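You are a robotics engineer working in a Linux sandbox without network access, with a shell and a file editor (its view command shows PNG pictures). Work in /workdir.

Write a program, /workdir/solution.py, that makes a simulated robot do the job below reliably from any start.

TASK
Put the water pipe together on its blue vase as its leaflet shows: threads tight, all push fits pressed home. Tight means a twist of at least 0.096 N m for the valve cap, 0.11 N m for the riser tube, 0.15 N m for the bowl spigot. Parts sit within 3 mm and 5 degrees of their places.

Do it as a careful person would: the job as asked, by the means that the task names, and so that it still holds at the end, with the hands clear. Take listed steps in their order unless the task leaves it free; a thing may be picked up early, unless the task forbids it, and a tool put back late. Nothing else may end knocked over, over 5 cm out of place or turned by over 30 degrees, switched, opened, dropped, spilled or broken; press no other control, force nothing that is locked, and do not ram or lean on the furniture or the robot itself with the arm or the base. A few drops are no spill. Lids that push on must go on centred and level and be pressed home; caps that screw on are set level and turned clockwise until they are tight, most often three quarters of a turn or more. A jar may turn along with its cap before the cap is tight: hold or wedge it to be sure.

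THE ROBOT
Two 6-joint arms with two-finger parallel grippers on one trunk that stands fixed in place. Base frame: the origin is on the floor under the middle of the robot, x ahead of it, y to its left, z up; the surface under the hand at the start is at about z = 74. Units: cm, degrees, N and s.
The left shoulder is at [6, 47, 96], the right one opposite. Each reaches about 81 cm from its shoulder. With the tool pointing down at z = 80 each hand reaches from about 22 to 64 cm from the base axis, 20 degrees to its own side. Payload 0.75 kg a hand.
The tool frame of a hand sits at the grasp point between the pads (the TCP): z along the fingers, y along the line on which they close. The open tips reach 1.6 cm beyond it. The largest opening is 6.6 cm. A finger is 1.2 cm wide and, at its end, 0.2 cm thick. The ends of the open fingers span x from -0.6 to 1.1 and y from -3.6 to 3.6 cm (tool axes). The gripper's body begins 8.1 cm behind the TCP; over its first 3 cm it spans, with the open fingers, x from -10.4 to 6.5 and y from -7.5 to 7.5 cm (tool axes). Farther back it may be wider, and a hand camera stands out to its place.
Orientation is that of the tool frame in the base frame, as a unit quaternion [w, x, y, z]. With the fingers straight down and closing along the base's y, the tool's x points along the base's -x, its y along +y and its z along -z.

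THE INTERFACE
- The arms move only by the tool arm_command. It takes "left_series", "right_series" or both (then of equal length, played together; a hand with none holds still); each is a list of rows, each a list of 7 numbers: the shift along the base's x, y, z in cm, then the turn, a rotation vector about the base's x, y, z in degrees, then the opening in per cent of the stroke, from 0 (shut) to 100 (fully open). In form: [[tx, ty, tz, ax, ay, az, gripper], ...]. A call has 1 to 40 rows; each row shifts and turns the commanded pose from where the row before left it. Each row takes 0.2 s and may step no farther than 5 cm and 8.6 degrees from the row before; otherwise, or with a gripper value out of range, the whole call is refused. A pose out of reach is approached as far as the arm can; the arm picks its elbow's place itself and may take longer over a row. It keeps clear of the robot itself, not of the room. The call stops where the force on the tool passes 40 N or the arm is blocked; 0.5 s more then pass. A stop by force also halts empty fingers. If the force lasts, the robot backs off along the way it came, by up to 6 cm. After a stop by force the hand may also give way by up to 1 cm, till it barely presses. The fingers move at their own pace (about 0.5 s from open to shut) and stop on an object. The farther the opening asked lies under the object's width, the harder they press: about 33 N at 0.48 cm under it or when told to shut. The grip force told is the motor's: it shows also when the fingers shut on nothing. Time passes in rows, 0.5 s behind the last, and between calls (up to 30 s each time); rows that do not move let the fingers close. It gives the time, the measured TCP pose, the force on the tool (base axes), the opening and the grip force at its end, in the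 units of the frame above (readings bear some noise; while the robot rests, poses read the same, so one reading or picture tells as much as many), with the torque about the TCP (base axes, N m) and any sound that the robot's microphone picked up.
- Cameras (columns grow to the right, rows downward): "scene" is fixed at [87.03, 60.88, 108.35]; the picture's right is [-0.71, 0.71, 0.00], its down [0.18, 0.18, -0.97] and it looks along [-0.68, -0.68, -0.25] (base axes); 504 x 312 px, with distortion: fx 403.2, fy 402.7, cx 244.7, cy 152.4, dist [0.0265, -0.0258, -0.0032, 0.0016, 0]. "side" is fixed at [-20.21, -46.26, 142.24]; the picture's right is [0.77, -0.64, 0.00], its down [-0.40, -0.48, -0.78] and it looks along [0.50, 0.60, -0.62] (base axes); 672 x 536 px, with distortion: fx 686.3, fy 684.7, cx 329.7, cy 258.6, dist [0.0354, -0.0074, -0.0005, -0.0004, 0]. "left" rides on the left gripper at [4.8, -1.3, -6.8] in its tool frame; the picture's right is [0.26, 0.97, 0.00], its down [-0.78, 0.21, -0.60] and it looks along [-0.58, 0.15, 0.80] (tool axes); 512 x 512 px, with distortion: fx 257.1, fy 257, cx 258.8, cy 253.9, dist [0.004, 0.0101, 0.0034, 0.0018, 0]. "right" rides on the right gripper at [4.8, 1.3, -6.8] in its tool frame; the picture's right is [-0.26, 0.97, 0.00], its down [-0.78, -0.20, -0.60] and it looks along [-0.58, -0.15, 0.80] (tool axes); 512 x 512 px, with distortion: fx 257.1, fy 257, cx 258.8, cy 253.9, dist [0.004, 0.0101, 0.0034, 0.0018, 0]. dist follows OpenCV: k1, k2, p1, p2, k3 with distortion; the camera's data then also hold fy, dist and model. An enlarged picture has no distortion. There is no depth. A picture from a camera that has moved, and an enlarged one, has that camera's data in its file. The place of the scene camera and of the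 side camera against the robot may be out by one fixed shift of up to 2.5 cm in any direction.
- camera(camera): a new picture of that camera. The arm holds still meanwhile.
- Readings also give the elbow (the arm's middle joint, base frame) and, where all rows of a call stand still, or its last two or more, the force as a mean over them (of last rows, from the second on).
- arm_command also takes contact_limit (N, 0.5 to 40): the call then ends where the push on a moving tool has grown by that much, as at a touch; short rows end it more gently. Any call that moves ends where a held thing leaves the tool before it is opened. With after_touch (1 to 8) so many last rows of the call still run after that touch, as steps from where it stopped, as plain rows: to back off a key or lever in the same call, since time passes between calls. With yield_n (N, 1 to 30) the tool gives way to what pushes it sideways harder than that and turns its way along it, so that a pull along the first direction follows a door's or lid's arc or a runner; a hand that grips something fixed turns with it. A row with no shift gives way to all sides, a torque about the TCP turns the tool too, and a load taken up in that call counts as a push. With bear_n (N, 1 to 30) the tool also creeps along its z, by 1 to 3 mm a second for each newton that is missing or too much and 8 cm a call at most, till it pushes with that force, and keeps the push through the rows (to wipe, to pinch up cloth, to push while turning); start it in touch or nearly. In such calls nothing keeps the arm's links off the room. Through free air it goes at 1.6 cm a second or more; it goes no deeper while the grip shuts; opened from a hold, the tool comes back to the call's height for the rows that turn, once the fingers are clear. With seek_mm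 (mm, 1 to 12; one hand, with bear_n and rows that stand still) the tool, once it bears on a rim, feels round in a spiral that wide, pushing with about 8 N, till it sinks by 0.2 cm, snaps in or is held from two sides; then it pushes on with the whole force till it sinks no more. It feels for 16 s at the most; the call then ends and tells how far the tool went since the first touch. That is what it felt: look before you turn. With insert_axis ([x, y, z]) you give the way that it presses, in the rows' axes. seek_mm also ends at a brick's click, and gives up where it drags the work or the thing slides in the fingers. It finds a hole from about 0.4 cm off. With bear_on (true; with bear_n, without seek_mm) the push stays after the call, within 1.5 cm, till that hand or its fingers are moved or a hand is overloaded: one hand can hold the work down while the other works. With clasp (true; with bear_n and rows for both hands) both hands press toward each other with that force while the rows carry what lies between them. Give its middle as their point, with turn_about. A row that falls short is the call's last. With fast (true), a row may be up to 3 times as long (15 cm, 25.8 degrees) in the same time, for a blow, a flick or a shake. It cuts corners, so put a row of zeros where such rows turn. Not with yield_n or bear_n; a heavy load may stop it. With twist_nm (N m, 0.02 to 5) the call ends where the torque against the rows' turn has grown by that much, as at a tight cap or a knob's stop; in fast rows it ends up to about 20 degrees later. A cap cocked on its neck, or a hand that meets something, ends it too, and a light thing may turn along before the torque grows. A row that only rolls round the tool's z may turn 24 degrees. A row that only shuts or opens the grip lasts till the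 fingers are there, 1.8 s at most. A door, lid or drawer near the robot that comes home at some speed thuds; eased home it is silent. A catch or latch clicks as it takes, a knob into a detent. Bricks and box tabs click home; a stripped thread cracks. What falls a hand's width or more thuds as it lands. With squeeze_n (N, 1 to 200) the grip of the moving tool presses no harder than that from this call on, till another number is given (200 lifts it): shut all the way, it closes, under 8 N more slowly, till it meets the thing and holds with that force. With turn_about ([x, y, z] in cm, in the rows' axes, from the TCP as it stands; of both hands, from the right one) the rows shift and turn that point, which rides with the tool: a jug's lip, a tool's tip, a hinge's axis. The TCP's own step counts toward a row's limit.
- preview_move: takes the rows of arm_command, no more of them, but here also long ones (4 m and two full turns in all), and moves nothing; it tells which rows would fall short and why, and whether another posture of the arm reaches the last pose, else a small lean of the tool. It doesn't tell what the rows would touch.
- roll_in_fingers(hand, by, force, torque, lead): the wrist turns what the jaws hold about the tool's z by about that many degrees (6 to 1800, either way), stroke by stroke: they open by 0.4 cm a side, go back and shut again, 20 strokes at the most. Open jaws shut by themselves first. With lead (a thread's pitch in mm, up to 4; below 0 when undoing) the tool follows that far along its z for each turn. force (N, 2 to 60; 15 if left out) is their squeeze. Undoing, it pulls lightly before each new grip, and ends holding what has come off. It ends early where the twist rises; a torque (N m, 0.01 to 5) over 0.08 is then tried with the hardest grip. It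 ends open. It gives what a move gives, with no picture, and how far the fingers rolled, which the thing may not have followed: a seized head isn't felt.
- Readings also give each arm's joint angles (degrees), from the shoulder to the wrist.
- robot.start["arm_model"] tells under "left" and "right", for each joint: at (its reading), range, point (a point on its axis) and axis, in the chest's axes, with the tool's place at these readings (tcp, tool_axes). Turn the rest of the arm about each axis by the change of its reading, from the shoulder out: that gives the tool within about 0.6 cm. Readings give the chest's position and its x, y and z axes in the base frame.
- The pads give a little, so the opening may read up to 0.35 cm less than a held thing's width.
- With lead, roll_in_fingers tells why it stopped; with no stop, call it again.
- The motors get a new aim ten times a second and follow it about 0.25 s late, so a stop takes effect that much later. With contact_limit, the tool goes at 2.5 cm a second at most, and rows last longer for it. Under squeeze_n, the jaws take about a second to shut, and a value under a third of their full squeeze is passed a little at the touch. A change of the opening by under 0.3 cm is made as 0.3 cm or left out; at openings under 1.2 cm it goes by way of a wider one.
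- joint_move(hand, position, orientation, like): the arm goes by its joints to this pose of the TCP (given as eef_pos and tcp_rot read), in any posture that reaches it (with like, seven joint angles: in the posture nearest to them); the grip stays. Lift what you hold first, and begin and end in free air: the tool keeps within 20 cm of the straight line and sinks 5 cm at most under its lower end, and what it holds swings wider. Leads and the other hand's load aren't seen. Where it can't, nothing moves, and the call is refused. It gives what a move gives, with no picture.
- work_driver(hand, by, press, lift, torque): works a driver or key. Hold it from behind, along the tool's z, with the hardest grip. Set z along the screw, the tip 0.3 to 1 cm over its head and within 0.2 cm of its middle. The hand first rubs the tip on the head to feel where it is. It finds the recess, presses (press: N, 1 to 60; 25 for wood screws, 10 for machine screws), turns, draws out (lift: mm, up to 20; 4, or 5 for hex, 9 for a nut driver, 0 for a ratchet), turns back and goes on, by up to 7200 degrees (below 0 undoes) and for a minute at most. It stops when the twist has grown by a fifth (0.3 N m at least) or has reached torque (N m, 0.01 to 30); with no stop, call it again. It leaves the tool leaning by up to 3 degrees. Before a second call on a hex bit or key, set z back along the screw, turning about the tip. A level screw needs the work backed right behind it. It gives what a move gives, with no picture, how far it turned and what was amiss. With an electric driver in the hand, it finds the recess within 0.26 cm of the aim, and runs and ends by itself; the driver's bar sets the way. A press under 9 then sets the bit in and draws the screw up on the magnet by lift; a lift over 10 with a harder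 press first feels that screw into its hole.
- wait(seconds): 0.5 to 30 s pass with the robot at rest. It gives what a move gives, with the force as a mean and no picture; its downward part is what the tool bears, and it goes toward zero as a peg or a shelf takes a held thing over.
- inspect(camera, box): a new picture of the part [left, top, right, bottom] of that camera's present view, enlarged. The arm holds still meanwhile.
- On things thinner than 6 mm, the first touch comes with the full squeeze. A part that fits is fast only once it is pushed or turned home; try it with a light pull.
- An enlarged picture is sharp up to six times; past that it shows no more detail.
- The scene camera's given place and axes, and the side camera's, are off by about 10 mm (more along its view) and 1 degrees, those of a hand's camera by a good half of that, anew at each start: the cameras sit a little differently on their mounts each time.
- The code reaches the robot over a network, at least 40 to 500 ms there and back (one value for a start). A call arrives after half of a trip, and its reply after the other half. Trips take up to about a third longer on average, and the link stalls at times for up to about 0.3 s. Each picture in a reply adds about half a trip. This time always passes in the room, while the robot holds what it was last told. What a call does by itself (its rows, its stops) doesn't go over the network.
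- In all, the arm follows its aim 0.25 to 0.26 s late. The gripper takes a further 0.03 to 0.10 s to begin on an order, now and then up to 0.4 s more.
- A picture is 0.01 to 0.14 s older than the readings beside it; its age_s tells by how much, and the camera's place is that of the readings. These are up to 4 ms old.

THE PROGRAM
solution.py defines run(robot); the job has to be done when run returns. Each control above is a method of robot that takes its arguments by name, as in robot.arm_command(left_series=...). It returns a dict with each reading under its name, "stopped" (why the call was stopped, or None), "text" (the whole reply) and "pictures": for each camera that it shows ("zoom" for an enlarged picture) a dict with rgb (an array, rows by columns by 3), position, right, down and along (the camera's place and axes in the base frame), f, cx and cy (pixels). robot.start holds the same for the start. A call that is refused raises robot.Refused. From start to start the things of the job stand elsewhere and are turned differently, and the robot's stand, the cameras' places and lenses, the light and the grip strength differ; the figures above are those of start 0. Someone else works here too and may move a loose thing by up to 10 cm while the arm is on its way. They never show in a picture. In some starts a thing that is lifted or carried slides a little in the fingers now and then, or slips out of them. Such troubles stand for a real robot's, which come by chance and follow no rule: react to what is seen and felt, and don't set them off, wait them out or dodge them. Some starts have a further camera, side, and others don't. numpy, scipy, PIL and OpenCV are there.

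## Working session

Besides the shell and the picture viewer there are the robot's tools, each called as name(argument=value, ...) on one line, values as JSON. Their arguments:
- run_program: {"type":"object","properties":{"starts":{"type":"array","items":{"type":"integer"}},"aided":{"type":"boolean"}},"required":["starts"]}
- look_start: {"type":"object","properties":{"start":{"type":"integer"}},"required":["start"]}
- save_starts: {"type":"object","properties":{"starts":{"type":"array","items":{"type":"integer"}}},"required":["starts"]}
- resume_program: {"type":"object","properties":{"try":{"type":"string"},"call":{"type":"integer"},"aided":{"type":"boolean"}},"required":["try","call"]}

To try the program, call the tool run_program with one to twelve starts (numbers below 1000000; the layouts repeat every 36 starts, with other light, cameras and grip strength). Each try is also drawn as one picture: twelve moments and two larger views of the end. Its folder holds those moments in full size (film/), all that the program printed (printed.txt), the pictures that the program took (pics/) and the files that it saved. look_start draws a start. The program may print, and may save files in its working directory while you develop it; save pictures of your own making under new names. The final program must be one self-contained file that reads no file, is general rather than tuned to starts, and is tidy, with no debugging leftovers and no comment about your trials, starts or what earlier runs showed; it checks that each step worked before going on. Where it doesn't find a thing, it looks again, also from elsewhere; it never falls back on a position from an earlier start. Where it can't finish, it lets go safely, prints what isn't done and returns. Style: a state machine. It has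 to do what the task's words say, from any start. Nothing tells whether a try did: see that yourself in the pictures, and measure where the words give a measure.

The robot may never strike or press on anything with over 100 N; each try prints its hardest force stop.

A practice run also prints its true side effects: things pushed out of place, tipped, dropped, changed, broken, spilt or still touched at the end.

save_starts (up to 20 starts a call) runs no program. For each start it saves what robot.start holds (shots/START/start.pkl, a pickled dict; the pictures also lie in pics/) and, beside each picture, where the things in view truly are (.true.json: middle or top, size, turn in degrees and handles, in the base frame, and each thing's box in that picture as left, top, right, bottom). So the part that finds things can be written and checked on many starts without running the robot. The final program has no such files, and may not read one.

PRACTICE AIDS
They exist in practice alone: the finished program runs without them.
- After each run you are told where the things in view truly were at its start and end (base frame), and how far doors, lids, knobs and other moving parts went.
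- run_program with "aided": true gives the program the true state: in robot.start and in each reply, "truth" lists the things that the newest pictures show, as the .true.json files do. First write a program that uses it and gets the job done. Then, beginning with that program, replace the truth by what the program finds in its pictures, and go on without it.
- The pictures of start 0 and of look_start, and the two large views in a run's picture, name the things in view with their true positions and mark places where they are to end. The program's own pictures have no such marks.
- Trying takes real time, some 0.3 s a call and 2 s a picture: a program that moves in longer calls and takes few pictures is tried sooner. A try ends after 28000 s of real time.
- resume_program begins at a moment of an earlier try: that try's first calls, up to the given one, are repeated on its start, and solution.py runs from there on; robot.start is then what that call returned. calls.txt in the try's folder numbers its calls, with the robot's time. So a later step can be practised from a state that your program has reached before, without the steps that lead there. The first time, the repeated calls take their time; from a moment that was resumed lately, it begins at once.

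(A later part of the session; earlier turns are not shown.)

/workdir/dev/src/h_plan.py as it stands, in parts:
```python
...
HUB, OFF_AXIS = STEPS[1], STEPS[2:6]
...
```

```bash
cd /workdir; wc -l dev/src/*.py
```

```text
Run 036: processes peak at 1.1 GB -> sandbox memory limits parallel starts
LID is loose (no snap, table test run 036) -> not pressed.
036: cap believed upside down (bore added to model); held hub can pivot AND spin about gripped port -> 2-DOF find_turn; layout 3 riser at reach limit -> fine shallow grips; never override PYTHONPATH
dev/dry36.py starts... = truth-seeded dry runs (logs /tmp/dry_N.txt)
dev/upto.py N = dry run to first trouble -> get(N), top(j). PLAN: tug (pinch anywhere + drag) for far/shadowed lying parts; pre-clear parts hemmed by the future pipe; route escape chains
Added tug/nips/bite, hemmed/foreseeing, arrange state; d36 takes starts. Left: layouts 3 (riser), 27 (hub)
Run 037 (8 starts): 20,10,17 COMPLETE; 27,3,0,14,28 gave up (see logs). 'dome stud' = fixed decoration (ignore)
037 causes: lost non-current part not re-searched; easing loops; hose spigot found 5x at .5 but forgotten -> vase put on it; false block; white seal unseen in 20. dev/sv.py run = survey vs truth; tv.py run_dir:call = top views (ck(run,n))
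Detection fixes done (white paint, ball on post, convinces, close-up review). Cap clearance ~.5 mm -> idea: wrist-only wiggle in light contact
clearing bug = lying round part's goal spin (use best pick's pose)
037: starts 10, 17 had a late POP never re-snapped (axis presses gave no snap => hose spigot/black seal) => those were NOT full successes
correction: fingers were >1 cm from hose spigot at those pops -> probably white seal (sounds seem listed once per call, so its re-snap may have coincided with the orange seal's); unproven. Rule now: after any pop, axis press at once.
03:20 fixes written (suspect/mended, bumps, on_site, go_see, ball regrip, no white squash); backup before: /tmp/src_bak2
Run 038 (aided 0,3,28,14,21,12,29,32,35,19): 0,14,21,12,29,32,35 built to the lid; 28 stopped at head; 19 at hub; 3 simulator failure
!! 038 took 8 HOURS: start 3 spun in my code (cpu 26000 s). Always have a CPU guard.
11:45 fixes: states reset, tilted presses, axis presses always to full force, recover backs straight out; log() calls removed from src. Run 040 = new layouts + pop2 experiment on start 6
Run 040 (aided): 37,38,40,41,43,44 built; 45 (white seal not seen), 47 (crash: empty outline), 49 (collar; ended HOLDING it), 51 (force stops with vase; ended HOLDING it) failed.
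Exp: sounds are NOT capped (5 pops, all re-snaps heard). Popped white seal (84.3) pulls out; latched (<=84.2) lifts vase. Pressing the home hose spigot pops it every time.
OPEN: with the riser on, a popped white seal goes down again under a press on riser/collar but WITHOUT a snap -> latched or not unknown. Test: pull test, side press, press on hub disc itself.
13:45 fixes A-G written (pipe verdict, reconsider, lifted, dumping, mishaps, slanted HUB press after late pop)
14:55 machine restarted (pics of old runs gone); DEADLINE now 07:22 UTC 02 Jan
   202 dev/src/a_geom.py
   165 dev/src/b_shapes.py
   107 dev/src/c_parts.py
   263 dev/src/d_vision.py
   161 dev/src/e_belief.py
   154 dev/src/f_arm.py
   333 dev/src/g_sight.py
   371 dev/src/h_plan.py
   244 dev/src/i_look.py
   234 dev/src/j_errands.py
   545 dev/src/k_job.py
  2779 total
```

```bash
cd /workdir
wc -c dev/src/*.py; cat dev/src/k_job.py
```

```text
  7966 dev/src/a_geom.py
  8264 dev/src/b_shapes.py
  6989 dev/src/c_parts.py
 14387 dev/src/d_vision.py
  6174 dev/src/e_belief.py
  7853 dev/src/f_arm.py
 18095 dev/src/g_sight.py
 20468 dev/src/h_plan.py
 13365 dev/src/i_look.py
 14037 dev/src/j_errands.py
 26203 dev/src/k_job.py
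143801 total


# ---------------------------------------------------------------- the job, as a state machine

class Job(Planner):
    """Each state is a method that does one piece of work, checks it and returns the next state.

    survey -> arrange -> choose, which starts one of these chains; each of them leads back to choose:
        make_site -> take -> carry -> set_down       moves the vase, or a part that is in the way
        tug, swivel                                  drag a part into reach, turn the pipe
        take -> carry -> (offer -> take -> carry) -> fit    sets a part on its seat, if need be from hand to hand
        fasten -> (press | steady -> screw) -> confirm      makes it fast and looks that it is home
    When all parts are on, choose leads to finish. Any trouble leads to recover, and too much of it to give_up.
    """

    TRIES, STATES = 9, 150

    def __init__(self, robot):
        super().__init__(robot)
        self.mishaps = (Trouble, robot.Refused, ArithmeticError, IndexError, ValueError)
        self.tries, self.carries, self.pressed, self.mended = 0, 0, [], 0
        self.errand, self.replan, self.arrive, self.checks = None, None, None, collections.Counter()
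        self.worker, self.target, self.arc, self.ready, self.states = self.arms[0], None, None, False, 0

    def run(self):
        state = self.survey
        while state:
            state = self.attempt(state)

    def attempt(self, state):
        """Runs a state; each of the leaflet's steps may take only so many tries and so many states."""
        self.states += 1
        try:
            return self.give_up if self.states == self.STATES else state()
        except self.mishaps as trouble:
            print(f"In '{state.__name__}': {trouble}.")
            self.tries += 1
            return self.recover if self.tries < self.TRIES else self.give_up

    # ------------------------------------------------------------ finding and planning

    def survey(self):
        for arm in self.arms:
            self.calibrate(arm)
        self.search(list(SHAPES), 16)
        self.face_leaflet()
        self.world.relax()
        for thing in sorted(self.world.known(), key=lambda thing: -thing.trust):
            self.world.settle(thing, 3.0)
        self.floor = TABLE
        self.fence()
        return self.arrange

    def arrange(self):
        """Settles where the pipe is to stand."""
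        self.site, self.ready = self.things["vase"].pose.p, False
        if self.awkwardness(self.site) > 5 or self.bumped() or not self.sited():
            self.site = self.best_site()
        return self.choose

    def choose(self):
        if not self.todo:
            return self.finish
        step, vase = self.todo[0], self.things["vase"]
        thing = self.things[step.name]
        seen_once = [self.things[each.name] for each in self.todo if self.things[each.name].sightings]
        for needed in (vase, *(arm.held for arm in self.arms if arm.held), *seen_once, thing):
            if needed.trust <= SURE:
                self.find_again(needed)
        if any(arm.held for arm in self.arms):
            return self.carry
        if self.hub_bare() and abs(self.skew()) > (60 if thing.parent else 28) and self.tries < 4:
            return self.swivel
        if self.entered(step):
            return self.fasten
        if not self.ready:
            return self.make_site
        if not self.sited() and step is STEPS[0]:
            return self.arrange
        self.site = vase.pose.p
        return self.begin(functools.partial(self.fitting, step), self.fit, thing)

    def make_site(self):
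        """Clears the pipe's site and its surroundings, part by part, and then brings the vase there."""
        if self.bumped():
            return self.arrange
        for thing in self.loose():
            plan = functools.partial(self.clearing, thing)
            self.checks[thing.name] += 1
            if self.on_site(thing) or self.checks[thing.name] < 4 and self.hemmed(thing) and (plan() or not self.picks(thing)):
                return self.begin(plan, self.set_down, thing)
            self.checks[thing.name] = 4
        if not self.sited():
            return self.begin(self.siting, self.set_down, self.things["vase"])
        self.ready, self.tries = True, self.tries // 2
        return self.choose

    def siting(self):
        vase = self.things["vase"]
        if self.bumped():
            return None
        return self.errand_to(vase, self.picks(vase), [Pose(p=self.site) @ spin for spin in SPINS], 7.0)

    def begin(self, plan, arrive, thing):
        """Starts the planned errand or, if there is none, one that eases the way for it."""
        self.errand, self.replan, self.arrive = plan(), plan, arrive
        if self.errand:
            return self.take
        self.tries += 1
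        if self.tries < self.TRIES:
            self.errand = self.easing(thing)
            if self.errand:
                eased = self.errand.thing
                self.replan, self.arrive = functools.partial(self.clearing, eased, thing.middle, eased.middle), self.set_down
                return self.take
            self.errand = self.tugging(thing)
            if self.errand:
                return self.tug
        thing.trust = SURE
        raise Trouble(f"no way was found to bring the {thing.name} to its place")

    # ------------------------------------------------------------ taking and carrying

    def grasp(self, arm, thing, grip, start):
        """Closes a hand on a thing, steering by its own camera; gives where the thing then lies in the fingers."""
        def tool():
            return (spun_like(thing.pose, start) if thing.shape.round else thing.pose) @ grip.pose

        arm.opening, planned = grip.opening, tool()
        self.approach(arm, backed(planned, 5), planned.shifted(3 * EZ), planned)
        for back in (2.2, 0.6):
            thing.base.loosen(variances([0.1, 0.1, 0.03], 1.0 if thing.base is thing else 0.3))
            self.make_sure(arm, thing, insist=back > 1)
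            if norm(tool().p - planned.p) > 1.2 or norm(rotvec(tool().R @ planned.R.T)) > 30:
                raise Trouble(f"the {thing.name} is not where it was")
            arm.reach(backed(tool(), back), 0.2 + back / 10)
        arm.reach(tool(), 0.13)
        if grip.low:
            arm.glide(arm.tool.pose.shifted(-0.35 * EZ), 0.3, free=False)
        arm.set_fingers(grip.closing)
        for rise in (0.15, 0.25, 0.35):
            if thing.name == "ball" and arm.width > grip.width - 0.06:  # The fingers have met its post, which is wider.
                arm.set_fingers(grip.opening)
                arm.reach(tool().shifted(rise * EZ), 0.05)
                arm.set_fingers(grip.closing)
        if not grip.holds(arm.width):
            thing.base.jostle()
            raise Trouble(f"the fingers closed to {arm.width} cm at the {thing.name}")
        return grip.pose.inv.shifted((arm.tool.pose.inv @ (tool() @ PINCH) - PINCH) * [1, 0, 1])

    def take(self):
        arm, thing = self.errand.arm, self.errand.thing
        lie = self.grasp(arm, thing, self.errand.grip, self.errand.start)
        thing.put(arm.tool.pose @ lie, variances(0.05, 1.0), arm.tool)
        thing.jostle()
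        arm.held, self.carries = thing, 0
        if arm.other.held:
            self.let_go(arm.other)
        elif arm.glide(lifted(arm, thing), 1.5, free=False):
            thing.put(self.errand.start, variances(0.4, 4.0))
            thing.trust, arm.held = SURE, None
            raise Trouble(f"the {thing.name} did not come up")
        arm.claims = arm.other.claims = []
        self.make_sure(arm, thing)
        return self.carry

    def tug(self):
        """Drags a part that cannot be taken where it lies, and looks for it anew."""
        arm, thing = self.errand.arm, self.errand.thing
        shift = self.errand.goal.p - self.errand.start.p
        self.grasp(arm, thing, self.errand.grip, self.errand.start)
        start = arm.tool.pose
        thing.put(thing.pose.shifted(shift), variances(1.0, 10.0))
        thing.trust, arm.claims = SURE, []
        for pose in (start.shifted(2 * HOVER * EZ), start.shifted(shift + 2 * HOVER * EZ), start.shifted(shift)):
            if arm.glide(pose, 0.6, free=False):
                break
        arm.resync()
        self.let_go(arm)
        arm.glide(arm.tool.pose.shifted(3 * EZ), 1.5)
        self.find_again(thing)
        return self.choose

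    def carry(self):
        """Plans anew from the way in which the part truly lies in the fingers; one that keeps failing is put down."""
        thing, self.carries = self.errand.thing, self.carries + 1
        self.errand = self.replan() if self.carries < 5 else None
        if not self.errand:
            self.replan, self.arrive = functools.partial(self.clearing, thing), self.set_down
            self.errand, self.tries = self.replan() or self.dumping(self.holder(thing)), self.tries + 1
        if not self.errand:
            return self.give_up
        return self.offer if self.errand.onward else self.arrive

    def offer(self):
        errand = self.errand
        self.tries += 0.5
        if self.tries >= self.TRIES:
            raise Trouble(f"the {errand.thing.name} went from hand to hand without a useful grip")
        self.approach(errand.arm, *[self.carrying(errand.goal)] * 2)
        errand.thing.jostle()
        self.make_sure(errand.arm, errand.thing, insist=False)
        self.errand = errand.onward
        return self.take

    def carrying(self, pose):
        """The tool's pose that gives the held thing this pose, turned about its axis as planned."""
        errand = self.errand
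        return spun_like(pose, errand.goal @ errand.grip.pose @ errand.thing.local) @ errand.thing.local.inv

    def let_go(self, arm):
        arm.held, arm.steadies = None, False
        arm.set_fingers(arm.width + 1.1)
        arm.glide(backed(arm.tool.pose, 4.0), 1.5)
        arm.claims = []

    def set_down(self):
        arm, thing, goal = self.errand.arm, self.errand.thing, self.errand.goal
        self.approach(arm, self.carrying(goal.shifted(5 * EZ)), self.carrying(goal))
        for _ in range(3):
            thing.jostle()
            self.make_sure(arm, thing, insist=False)
            if angle(thing.pose.axis, goal.axis) < 8:
                break
            arm.glide(self.carrying(goal.shifted(5 * EZ)))
        self.bumps.append(thing.middle)
        arm.reach(self.carrying(goal.shifted(HOVER * EZ)), 0.2, pace=1.5)
        arm.glide(self.carrying(goal.shifted(-1.5 * HOVER * EZ)), 0.3, free=False)
        thing.put(resting(thing.name, thing.pose), variances([0.3, 0.3, 0.1], 2.0))
        self.let_go(arm)
        self.make_sure(arm, thing)
        self.world.settle(thing)
        if thing.name != "vase" or angle(thing.pose.axis, EZ) < 3:
            self.bumps.pop()
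        return self.choose

    # ------------------------------------------------------------ fitting and fastening

    def height(self, step):
        """How far a part is above its seat."""
        return (self.seat(step).inv @ self.things[step.name].middle)[2] - SHAPES[step.name].middle[2]

    def entered(self, step):
        """Whether a part is in or on the mouth of its seat."""
        local = self.seat(step).inv @ self.things[step.name].pose
        foot = local @ ((step.mouth - step.entry) * EZ)
        return norm(foot[:2]) < 0.55 and -0.6 < self.height(step) < step.entry - 0.05 and local.axis[2] > 0.9

    def attach(self, step, height, shift, tilt):
        """Takes a part to sit this high over its seat, give or take a shift (cm) and a tilt (degrees)."""
        thing = self.things[step.name]
        pose = spun_like(self.seat(step) @ Pose(p=height * EZ), thing.pose)
        thing.put(pose, variances([shift, shift, 3 * shift], [tilt, tilt, 30]), self.things[step.onto])
        self.world.pin(thing, pose, 99, [99, 99, 1])

    def fit(self):
        step, arm, thing, vase = self.todo[0], self.errand.arm, self.errand.thing, self.things["vase"]

        def tool(height):
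            return self.carrying(self.seat(step) @ Pose(p=height * EZ))

        def inspect(camera):
            low, high = self.seat(step) @ ((step.mouth - 2) * EZ), thing.pose @ (thing.shape.height * EZ)
            pipe, part = self.look_at_pipe(camera, (low + high) / 2, max(norm(high - low) / 2, min(thing.shape.radius, 4)) + 1.5)
            return self.expect_pipe(camera) if pipe is False else part

        def lower(depth):
            """Goes down into the seat's mouth; a part that rests on the rim is edged toward the middle."""
            aside = np.zeros(3)
            for _ in range(7):
                arm.glide(tool(step.entry - depth).shifted(aside), min(0.3 + depth / 4, 0.6), free=False)
                thing.jostle(0.3)
                vase.jostle(0.1)
                inspect(arm.other)
                if step.name == "ball" or self.height(step) < step.entry - 0.12:
                    return
                aside = np.clip(aside + (self.seat(step) @ foot - thing.pose @ foot) * [1, 1, 0], -0.5, 0.5)
            raise Trouble(f"the {thing.name} did not go in")

        foot = (step.mouth - step.entry) * EZ
        self.approach(arm, tool(step.mouth + 2.5), tool(0))
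        thing.jostle()
        vase.jostle(0.5)
        seen = [inspect(arm)]
        for height in (step.mouth + 1.0, step.entry + 0.5):
            self.watch(arm.other, thing, self.things[step.onto], self.seat(step) @ ((step.mouth + 1) * EZ))
            seen += [self.expect_pipe(arm.other), inspect(arm.other)]
            if verdict(seen) is False or len(seen) > 3 and not any(seen):
                thing.trust = SURE
                raise Trouble(f"the {thing.name} was not seen where it should be")
            arm.reach(tool(height), 0.15, thing.local @ foot)
        thing.jostle(0.15)
        inspect(arm)
        inspect(arm.other)
        arm.reach(tool(step.entry + 0.3), 0.07, thing.local @ foot)
        for depth in (0.17,) if step.name == "ball" else (0.5, step.entry - 0.15):
            lower(depth)
        self.attach(step, self.height(step) if step.snaps or step.torque else 0, 0.06, 1.5)
        self.let_go(arm)
        vase.jostle(0.3)
        inspect(arm.other)
        self.worker = arm
        return self.choose

    def fasten(self):
        step = self.target = self.todo[0]
        return self.press if step.snaps else self.steady if step.torque else self.confirm

    def come_over(self, step, arm, ways, z):
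        """Brings the open fingers over a seated part and looks at it; gives the height from which they can leave."""
        thing = self.things[step.name]
        clear = self.height(step) + thing.shape.height - z
        tools = [self.seat(step) @ way for way in ways[::-1]]
        self.approach(arm, backed(tools[-1].shifted(0.5 * EZ), clear + 2.0), *tools)
        thing.base.jostle(0.4)
        if not self.expect_pipe(arm) or thing is not self.newest:
            self.make_sure(arm, thing, insist=False)
        return clear

    def expect_pipe(self, arm):
        """Makes sure that the pipe has not plainly moved; tells whether the newest part was seen on it."""
        pipe, part = self.look_at_pipe(arm)
        if pipe is False:
            self.things["vase"].trust = SURE
            raise Trouble("the pipe was not seen where it should be")
        return part

    def press(self):
        """Pushes a part home with the fingertips, harder and harder; beside the pipe's axis only until it snaps."""
        step = self.target
        top, opening = step.press
        self.pressed.append(step)
        most = 72 if step is HUB else 24
        cost, arm, way = min(((costs.min() + abs(tilt) / 4, arm, ways[costs.argmin()]) for tilt in range(-most, most + 1, 12)
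                              for arm, ways, costs in self.over(step, top, opening, tilt=tilt)), key=first)
        if cost == np.inf and step not in self.todo:
            return self.confirm
        if cost == np.inf:
            raise Trouble(f"neither hand can get at the {step.name} from above")

        def tool(height):
            return self.seat(step) @ way.shifted(height * EZ)

        arm.opening = max(opening, 3.5)
        clear = self.come_over(step, arm, [way], top)
        arm.opening = opening
        for back in (clear - self.height(step), 0.0):
            arm.reach(backed(tool(self.height(step) + 0.5), back), 0.1 if back else 0.13)
        arm.glide(tool(self.height(step)), 0.4, free=False)
        if step not in OFF_AXIS:
            self.mended = self.world.sounds["pop"]
        snaps = self.world.sounds["snap"]
        for force in (10, 18, 25, 31, 36, 41, 45):
            if arm.lean(tool(arm.tool.pose.p[2] - tool(0).p[2]), force) or arm.force[2] > 31:
                break
            if step in OFF_AXIS and self.world.sounds["snap"] > snaps and self.unsnapped() <= 0:
                break
        arm.lean(arm.tool.pose, 0)
        arm.glide(backed(tool(0.8), clear + 2.5))
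        self.worker = arm
        return self.confirm

    def unsnapped(self):
        """How many of the push fits so far were not heard to snap home, or were heard to pop out again."""
        fits = sum(step.snaps for step in STEPS if step not in self.todo[1:])
        return fits - self.world.sounds["snap"] + self.world.sounds["pop"]

    def hub_bare(self):
        """Whether the hub is in and can be got at from above."""
        return HUB not in self.todo and not self.things["riser"].parent

    def swivel(self):
        """Turns the pipe by its hub until the hose port is handy to hold."""
        vase, z, count, arcs = self.things["vase"], 9.6, round(self.skew() / 15), []
        for arm, ways, costs in self.over(HUB, z, Arm.STROKE, *self.pipe()):
            for i, j in itertools.product(range(len(ways)), repeat=2):
                if abs(ways[i].R[1, 1]) > 0.99 and i != j:
                    run = np.linspace(i, j, abs(j - i) + 1).round().astype(int)
                    arcs.append((costs[run].max() + 3 * abs(j - i - count), arm, [ways[k] for k in run]))
        cost, arm, arc = min(arcs, key=first)
        self.tries += 1
        if cost == np.inf:
            raise Trouble("neither hand has room to turn the pipe")
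        arm.spread()
        clear = self.come_over(HUB, arm, arc, z)
        arm.reach(self.seat(HUB) @ arc[0], 0.15)
        arm.set_fingers(0)
        before = arm.tool.pose
        arm.move([arm.tool.solve(pose.R, pose.p, arm.tool.q)[0] for pose in (self.seat(HUB) @ way for way in arc)], 1.0, False)
        vase.local = vase.local.turned(rot(EZ * rotvec(arm.tool.pose.R @ before.R.T)), vase.local.p)
        vase.jostle()
        arm.resync()
        arm.set_fingers(Arm.STROKE)
        arm.glide(arm.tool.pose.shifted((clear + 2.5) * EZ))
        self.expect_pipe(arm)
        return self.choose

    def steady(self):
        """Has one hand hold the hub, which would else turn along with a thread."""
        step, hub = self.todo[0], self.things["hub"]
        cost, self.arc, hold = self.turning(step)
        if cost == np.inf:
            raise Trouble(f"the hands have no room to turn the {step.name} and to hold the hub")
        self.grasp(hold.arm, hub, hold.grip, hub.pose)
        hold.arm.steadies, self.worker = True, hold.arm.other
        return self.screw

    def screw(self):
        """Turns a part stroke by stroke, until two strokes in a row have ended at more than its torque."""
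        step, arm, arc = self.todo[0], self.worker, self.arc
        thing, vase, (z, width), start = self.things[step.name], self.things["vase"], step.pinch, self.seat(step)

        def tool(turn, height):
            return spun_like(self.seat(step), start) @ Pose(rot(-EZ * turn)) @ arc[0].shifted(height * EZ)

        def twist(turn, height, push=0.0):
            pose = tool(turn, height)
            arm.move([arm.tool.solve(pose.R, pose.p, arm.tool.q)[0]], 1.0, False, push)
            return arm.torque[2]

        def stroke(height, stiff):
            turn, twists = 0, [0.0]
            while turn < 15 * len(arc) - 15 and stiff < 9:
                turn += 5 if stiff else 15 - turn % 15
                twists.append(twist(turn, height, 4.0) - idle)
                stiff = stiff + 1 if twists[-1] > 0.07 else 0
                if min(twists[-2:]) > step.torque + 0.05:
                    return min(twists[-2:])
            return 0.0

        arm.opening, ends = width + AMPLE, [0.0]
        clear = self.come_over(step, arm, arc, z)
        idle = np.mean([twist(turn, clear + 2.5) for turn in range(8, 40, 7)])
        for _ in range(100 // (len(arc) - 1) + 4):
            arm.opening = width + SCANT
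            arm.reach(tool(0, self.height(step)), 0.12)
            arm.set_fingers(0)
            if abs(arm.width - width + 0.15) > 0.4:
                raise Trouble(f"the fingers closed to {arm.width} cm at the {step.name}")
            ends.append(stroke(self.height(step), int(ends[-1] > 0)))
            arm.resync()
            arm.set_fingers(width + SCANT)
            thing.loosen(variances([0.03, 0.03, 0.1], 1.0 + angle(thing.local.axis, EZ)))
            vase.loosen_about(thing.middle, variances([0.2, 0.2, 0.01], [0.05, 0.05, 4.0]))
            self.expect_pipe(arm)
            if min(ends[-2:]) > 0:
                print(f"The {step.name} took a twist of {max(ends[-2:]):.2f} N m.")
                arm.glide(arm.tool.pose.shifted((clear + 2) * EZ))
                self.let_go(arm.other)
                return self.confirm
            if norm(rotvec(self.seat(step).R @ start.R.T)) > 8 + len(arc):
                raise Trouble(f"the pipe turned along with the {step.name}")
            twist(0, self.height(step) + 0.15)
        raise Trouble(f"the {step.name} did not come tight")

    def in_place(self, step, arm):
        """Whether a camera shows a part sitting on its seat; of the ball only the colour can be seen."""
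        thing = self.things[step.name]
        if step.name == "ball":
            shot = Shot(self.world, arm, arm.box_round(thing.middle, 2.0))
            return shot.tint(shot.match(thing, thing.shape), thing.name) > 0.3
        thing.loosen(variances([0.05, 0.05, 0.3], 2.0))
        seen = all(map(any, zip(self.look_at_pipe(arm), self.look_at_pipe(arm, thing.middle - EZ, thing.shape.radius + 3))))
        return seen and self.entered(step) and self.height(step) < 0.22 and angle(thing.local.axis, EZ) < 4.5

    def witnesses(self, step):
        """The arms whose cameras may show a part, first as they stand and then from other sides."""
        arm, sights = self.worker.other, []
        yield self.worker if step.name == "ball" else arm
        self.worker.claims = []
        for camera in (arm, arm, self.worker):
            sights.append(self.watch(camera, self.newest, self.things[step.onto], shunned=sights))
            yield camera

    def suspect(self, step):
        """The part to press next, if any. A push beside the pipe's axis can lever the white seal out, with a pop."""
        levered = self.world.sounds["pop"] > self.mended or any(each in OFF_AXIS for each in self.pressed[-1:])
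        stack = [each for each in STEPS[:STEPS.index(step) + 1] if each not in OFF_AXIS]
        if levered and len(self.pressed) < 12:
            return HUB if HUB in stack and self.pressed[-1:] != [HUB] else stack[-1]
        return step if step.press and self.unsnapped() > 0 and self.pressed.count(step) < 1 + step.snaps else None

    def confirm(self):
        step = self.todo[0]
        self.target = self.suspect(step)
        if self.target:
            return self.press
        self.things["vase"].jostle(0.4)
        self.world.settle(self.things["vase"])
        if not any(self.in_place(step, arm) for arm in self.witnesses(step)):
            self.newest.trust = SURE
            raise Trouble(f"the {step.name} was not seen to sit in its place")
        if self.unsnapped() > 0:
            print(f"The {step.name} sits in its place, but one of the push fits was not heard to snap home.")
        self.world.sounds["snap"] += self.unsnapped()
        self.attach(step, 0.0, 0.015, 0.25)
        self.todo.pop(0)
        self.tries, self.states, self.pressed, self.worker.failures, self.worker.other.failures = 0, 0, [], [], []
        return self.choose

    # ------------------------------------------------------------ getting out of trouble, and ending

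    def recover(self):
        """Frees empty fingers and backs each hand out to where it began its close work."""
        if self.floor > TABLE:
            return self.survey
        for arm in sorted(self.arms, key=lambda arm: arm.steadies):
            arm.resync()
            claims, arm.claims = arm.claims, []
            if arm.steadies:
                self.let_go(arm)
            elif claims:
                arm.failures.append(arm.tool.at(claims[-1]))
                if not arm.held:
                    arm.set_fingers(arm.width + 0.8)
                here, outside = arm.tool.pose, arm.tool.at(claims[0]).p
                out = unit(outside - arm.failures[-1].p)
                arm.glide(here.shifted(out * (out @ (outside - here.p))), free=False)
        if self.newest.base.name == "vase":
            self.things["vase"].trust = SURE
        return self.choose

    def give_up(self):
        """Backs the hands out and puts down what they hold."""
        with contextlib.suppress(*self.mishaps):
            self.recover()
        for arm in self.arms * 3:
            with contextlib.suppress(*self.mishaps):
                self.errand = arm.held and self.dumping(arm)
                if self.errand:
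                    low = self.carrying(self.errand.goal)
                    self.approach(arm, low.shifted(5 * EZ), low)
                    arm.glide(low, 0.5, free=False)
                    self.let_go(arm)
        return self.finish

    def finish(self):
        for arm in self.arms:
            with contextlib.suppress(*self.mishaps):
                self.park(arm)
        print("Not done: " + ", ".join(step.name for step in self.todo) if self.todo else "The water pipe is put together.")


def run(robot):
    Job(robot).run()
```

```bash
cd /workdir/dev; cat src/j_errands.py
```

```text
# ---------------------------------------------------------------- choosing places and errands

HOVER = 0.3


def footprint(thing):
    return norm((thing.pose @ thing.shape.corners - thing.middle)[:, :2], axis=1).max()


def lift(thing):
    """How far a part has to rise before it is free; a raised one may stand in or round something."""
    raised = thing.middle[2] > TABLE + 5 and thing.name != "vase"
    return max([4.5] + [step.mouth + 2 for step in STEPS if raised and step.name == thing.name])


def lifted(arm, thing):
    """The tool's pose once it has lifted a thing; the vase is too heavy to be lifted straight up at arm's length."""
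    inward = (arm.model.shoulder - arm.tool.pose.p) * [1, 1, 0]
    nearer = max(norm(inward) - 64, 0) * (thing.name == "vase")
    return arm.tool.pose.shifted((lift(thing) + min(nearer, 1.5)) * EZ + nearer * unit(inward))


def put_downs(name, grip):
    """The poses in which a part can be put down with a grip, those that leave it upright and the hand above it first."""
    def slant(pose):
        return (pose @ grip.pose).axis[2] - 0.6 * pose.axis[2]

    return sorted((min((resting(name, rest @ Pose(rot(EZ * spin))) for spin in range(0, 360, 5)), key=slant)
                   for rest in rests(name)), key=slant)


class Planner(Crew):
    """Chooses the pipe's site, places to put parts down, and the hands and grips that take them there."""

    def __init__(self, robot):
        super().__init__(robot)
        self.site, self.inside, self.bumps = None, None, []

    def loose(self):
        return [thing for thing in self.world.known() if not thing.parent and thing.name not in FIXTURES + ("vase",)]

    def distances(self, things):
        """For each square of the chart, the level distance to the nearest of these things."""
        points = np.vstack([cloud(thing.name, thing.pose) for thing in things] + [np.zeros((1, 3))])
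        return cKDTree(np.unique(points[:, :2].round(1), axis=0)).query(self.chart.spots[..., :2])[0]

    def free_table(self):
        """For each square, how far the table round it is known to be free of all but the kit's own parts."""
        fixtures = self.distances([thing for thing in self.world.known() if thing.name in FIXTURES])
        bumps = [norm((self.chart.spots - bump)[..., :2], axis=-1) for bump in self.bumps]
        return np.min([fixtures, self.chart.away(self.chart.clutter()) + 1, self.inside + 3, *bumps], 0)

    def fence(self):
        """Notes the area within which the parts lay; things are only ever put down there."""
        points = np.vstack([cloud(thing.name, thing.pose) for thing in self.loose() + [self.things["vase"]]])
        sides = ConvexHull(points[:, :2]).equations
        self.inside = -(self.chart.spots[..., :2] @ sides[:, :2].T + sides[:, 2]).max(-1)

    def spans(self, spots):
        """The level distances of spots from the nearer shoulder and from the farther one."""
        return np.sort([norm((spots - arm.model.shoulder)[..., :2], axis=-1) for arm in self.arms], 0)

    def awkwardness(self, spots):
        """How badly the pipe would stand at these spots for one arm to work from above while the other watches."""
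        near, far = self.spans(spots)
        return 3 * np.maximum(near - 49.5, 0) + np.maximum(38 - near, 0) + 0.4 * np.maximum(far - 68, 0) + np.maximum(
            28 - spots[..., 0], 0)

    def best_site(self):
        vase = self.things["vase"]
        cost = self.awkwardness(self.chart.spots) + 0.05 * norm(self.chart.spots - vase.pose.p, axis=-1)
        cost += 10 * np.maximum(7.5 - self.free_table(), 0)
        for name, room in (("rack", 9), ("leaflet", 10)):
            cost += np.maximum(room - self.distances([self.things[name]] * self.things[name].known), 0)
        for thing in self.loose():
            distance = self.distances([thing])
            cost += (2.5 + 3 * (thing.name in ("hub", "dish"))) * (distance < 7.0) + 0.7 * (distance < 9)
        return self.chart.spots[np.unravel_index(cost.argmin(), cost.shape)]

    @contextlib.contextmanager
    def foreseeing(self, thing):
        """Has the room count as taken that the pipe will fill and overhang by the time that a part is due."""
        stages = [stage for stage, step in enumerate(STEPS) if step.name == thing.name]
        columns = [peg(6.0, (0, 11 + 1.4 * stage)) if stage > 1 else SHAPES["vase"] for stage in stages]
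        self.reserved = [self.site + column.surface(0.7)[0] for column in columns]
        yield
        self.reserved = []

    def sited(self):
        vase = self.things["vase"].pose
        return norm(self.site - vase.p) < 2 and angle(vase.axis, EZ) < 3

    def bumped(self):
        """Whether a thing has met something unseen on being put down at the site."""
        return any(norm((bump - self.site)[:2]) < 2 for bump in self.bumps)

    def on_site(self, thing):
        return not self.sited() and self.chart.read(self.distances([thing]), self.site[None])[0] < 6.9

    def hemmed(self, thing):
        """Whether a part will be hard to get at once the pipe stands on its site."""
        if norm(thing.middle - self.site) > 25 + thing.shape.radius or thing.name == "ball":
            return False
        now = min(map(price, self.picks(thing, *self.loose())), default=np.inf)
        with self.foreseeing(thing):
            return min(map(price, self.picks(thing, self.things["vase"], *self.loose())), default=np.inf) > now + 6

    def holder(self, thing):
        return next((arm for arm in self.arms if arm.held is thing), None)

    def picks(self, thing, *unless):
        """The ways to take a part from where it is, or else the way in which it is held."""
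        arm = self.holder(thing)
        if arm:
            return [Way(0.0, arm, Grip(thing.local.inv, arm.width, 1.1), thing.pose)]
        spaces, found = [self.space(arm, thing, *unless) for arm in self.arms], []
        for play in (AMPLE, SCANT):
            if sum(way.cost < 10 for way in found) < 3:
                found += [way for space in spaces for way in space.ways(
                    grips(thing.name, play), alike(thing.name, thing.pose), lift(thing), BALANCE.get(thing.name))]
        return found

    def errand_to(self, thing, picks, goals, rise):
        """The best errand that brings a part to one of some poses, from which it can rise so far, or None."""
        spaces = {arm: self.space(arm, thing) for arm in self.arms}
        errands, place = [], (goals, rise, BALANCE.get(thing.name))
        for arm in self.arms:
            own = {pick.grip: pick for pick in picks if pick.arm is arm}
            errands += [Errand(thing, own[put.grip], put) for put in spaces[arm].ways(own, *place)]
        best = min(errands, key=price, default=None)
        if not picks or thing.name == "vase" or best and best.cost < min(map(price, picks)) + 9:
            return best
        puts = [put for arm in {pick.arm.other for pick in picks} for put in spaces[arm].ways(grips(thing.name, AMPLE), *place)]
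        pairs = sorted(((pick.cost + put.cost, pick, put) for pick in picks for put in puts if pick.arm is not put.arm), key=first)
        relays = (meeting(thing, spaces, pick, put) for cost, pick, put in pairs[:400] if not best or cost + 5 < best.cost)
        return min([*errands, *itertools.islice(filter(None, relays), 3)], key=price, default=None)

    def fitting(self, step):
        thing = self.things[step.name]
        with self.foreseeing(thing):
            picks = self.picks(thing)
        return self.errand_to(thing, picks or self.picks(thing), [self.seat(step) @ spin for spin in SPINS], step.mouth + 2)

    def free_places(self, thing, shunned):
        """Spots with room for a part, away from the site and from some other spots, the handiest first."""
        shunned += (self.site,) * (thing.name != "vase")
        others = self.distances([other for other in self.loose() + [self.things["vase"]] if other is not thing])
        room = np.min([others, self.free_table(), *(norm(self.chart.spots - spot, axis=-1) - 8.5 for spot in shunned)], 0)
        cost = 12 / np.clip(room - footprint(thing), 0.01, 4.0) + (np.maximum(self.spans(self.chart.spots)[0] - 50, 0) / 4) ** 2
        cost += norm(self.chart.spots - thing.middle, axis=-1) / 15
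        while cost.min() < 40:
            spot = self.chart.spots[np.unravel_index(cost.argmin(), cost.shape)]
            cost[norm(self.chart.spots - spot, axis=-1) < 4] = np.inf
            yield spot

    def clearing(self, thing, *shunned):
        """The errand that takes a part to a free place, or None."""
        picks = self.picks(thing)
        choice = put_downs(thing.name, min(picks, key=first).grip) if picks else []
        for rest in choice[:2 if thing.name in LONG or thing.parent else 1]:
            for spot in itertools.islice(self.free_places(thing, shunned), 8):
                moved = rest.shifted((spot - rest @ thing.pivot) * [1, 1, 0] + HOVER * EZ)
                with self.foreseeing(thing):
                    errand = self.errand_to(thing, picks, [moved.turned(spin.R, spot) for spin in SPINS], 4.0)
                if errand:
                    return errand
        return None

    def dumping(self, arm):
        """The last way to get rid of a held thing: to lower it onto a free place as it hangs; or None."""
        thing, pick = arm.held, self.picks(arm.held)[0]
        attitudes = [Pose(tool_axes(0, tilt)) @ thing.local for tilt in (0, -20, 20, -40, 40)]
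        for rest in sorted(attitudes, key=lambda rest: angle(rest.axis, resting(thing.name, rest).axis)):
            for spot, gap in itertools.product(itertools.islice(self.free_places(thing, ()), 12), (HOVER, 1.0, 2.0)):
                moved = rest.shifted([*(spot - rest @ thing.pivot)[:2], TABLE + gap - cloud(thing.name, rest)[:, 2].min()])
                for put in self.space(arm, thing).ways([pick.grip], [moved.turned(spin.R, spot) for spin in SPINS], 4.0):
                    return Errand(thing, pick, put)
        return None

    def easing(self, thing):
        """The errand that brings a part to a handier place, or else takes away a neighbour that hems it in."""
        errand, count = self.clearing(thing, thing.middle), len(self.picks(thing))
        near = sorted(self.loose(), key=lambda other: norm(other.middle - thing.middle) - other.shape.radius)
        for other in [other for other in near if other.name not in (thing.name, "ball")][:3]:
            if not errand and len(self.picks(thing, other)) > 2 * count:
                errand = self.clearing(other, thing.middle, other.middle)
        return errand

    def tugging(self, thing):
        """The errand that drags a part over the table, nearer to an arm and away from the rack, or None."""
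        body, others = cloud(thing.name, thing.pose)[::3], self.space(self.arms[0], thing).tree
        shade = np.maximum(12 - self.distances([self.things["rack"], self.things["vase"]]), 0)
        shade += 2 * np.maximum(self.spans(self.chart.spots)[0] - 62, 0) + 3 * np.maximum(1 - self.free_table(), 0)
        drags, errands = [], []
        for azimuth, length in itertools.product(range(0, 360, 15), (5, 9, 13)):
            shift = length * level(azimuth)
            gaps = np.array([others.query(body + share * shift)[0].min() for share in np.linspace(0, 1, length + 1)])
            if gaps[1:].min() > min(gaps[0] - 0.1, 0.5):
                drags.append((self.chart.read(shade, body + shift).mean() + 2 / (gaps[2:].min() + 0.3) + length / 5, shift))
        for arm in self.arms * bool(drags):
            space = self.space(arm, thing)
            for nip in sorted(self.space(arm).nips(thing), key=first)[:20]:
                tools = [(nip.pose @ nip.grip.pose).shifted(share * shift + HOVER * EZ) for _, shift in drags for share in (0.3, 0.6, 1)]
                costs = space.rate(tools, 2.0, 1.0).reshape(-1, 3).max(1) / 2 + list(map(first, drags))
                errands.append(Errand(thing, nip, Way(costs.min(), arm, nip.grip, nip.pose.shifted(drags[costs.argmin()][1]))))
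        return min((errand for errand in errands if errand.cost < np.inf), key=price, default=None)

    def over(self, step, z, opening, *unless, tilt=0):
        """For each arm, the tool's poses over a seat, in clockwise order, and what each of them costs."""
        ways = [spin @ on_tiptoe(tool_axes(0, tilt), z) for spin in SPINS]
        for arm in self.arms:
            tools = [self.seat(step) @ way for way in ways]
            order = np.argsort([arm.model.side * arm.tool.solve(tool.R, tool.p)[0][5] for tool in tools])
            space = self.space(arm, self.things[step.name], *unless)
            yield arm, [ways[i] for i in order], space.rate([tools[i].shifted(0.3 * EZ) for i in order], opening, 0.5)

    def skew(self):
        """How far the pipe has to turn clockwise for its hose port to face the farther arm, which is to hold it there."""
        hub = self.things["hub"]
        return wrap(heading(hub.pose.R[:, 0]) - heading(max((arm.model.shoulder - hub.middle for arm in self.arms), key=norm)))

    def turning(self, step):
        """The best way for one hand to turn a part while the other holds the hub, as (cost, arc, hold)."""
        hub, (z, width), found = self.things["hub"], step.pinch, [(np.inf, None, None)]
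        beside_ports = [grip for grip in grips("hub", AMPLE) if grip.width > 2.35]
        for arm, ways, costs in self.over(step, z, width + SCANT):
            sweep = [Grip(self.seat(step) @ way, width, SCANT) for way in ways]
            for hold in self.space(arm.other, hub).ways(beside_ports, [hub.pose], 0.0) if costs.min() < np.inf else ():
                free = [cost < costs.min() + 4 and hands_gap(hold.grip.at(hub.pose), grip) > 0.25 for cost, grip in zip(costs, sweep)]
                found += [(costs[run].mean() + hold.cost / 2 + 40 / (len(ways[run]) - 1), ways[run], hold)
                          for run, in ndimage.find_objects(ndimage.label(free)[0]) if len(ways[run]) > 2]
        return min(found, key=first)
```

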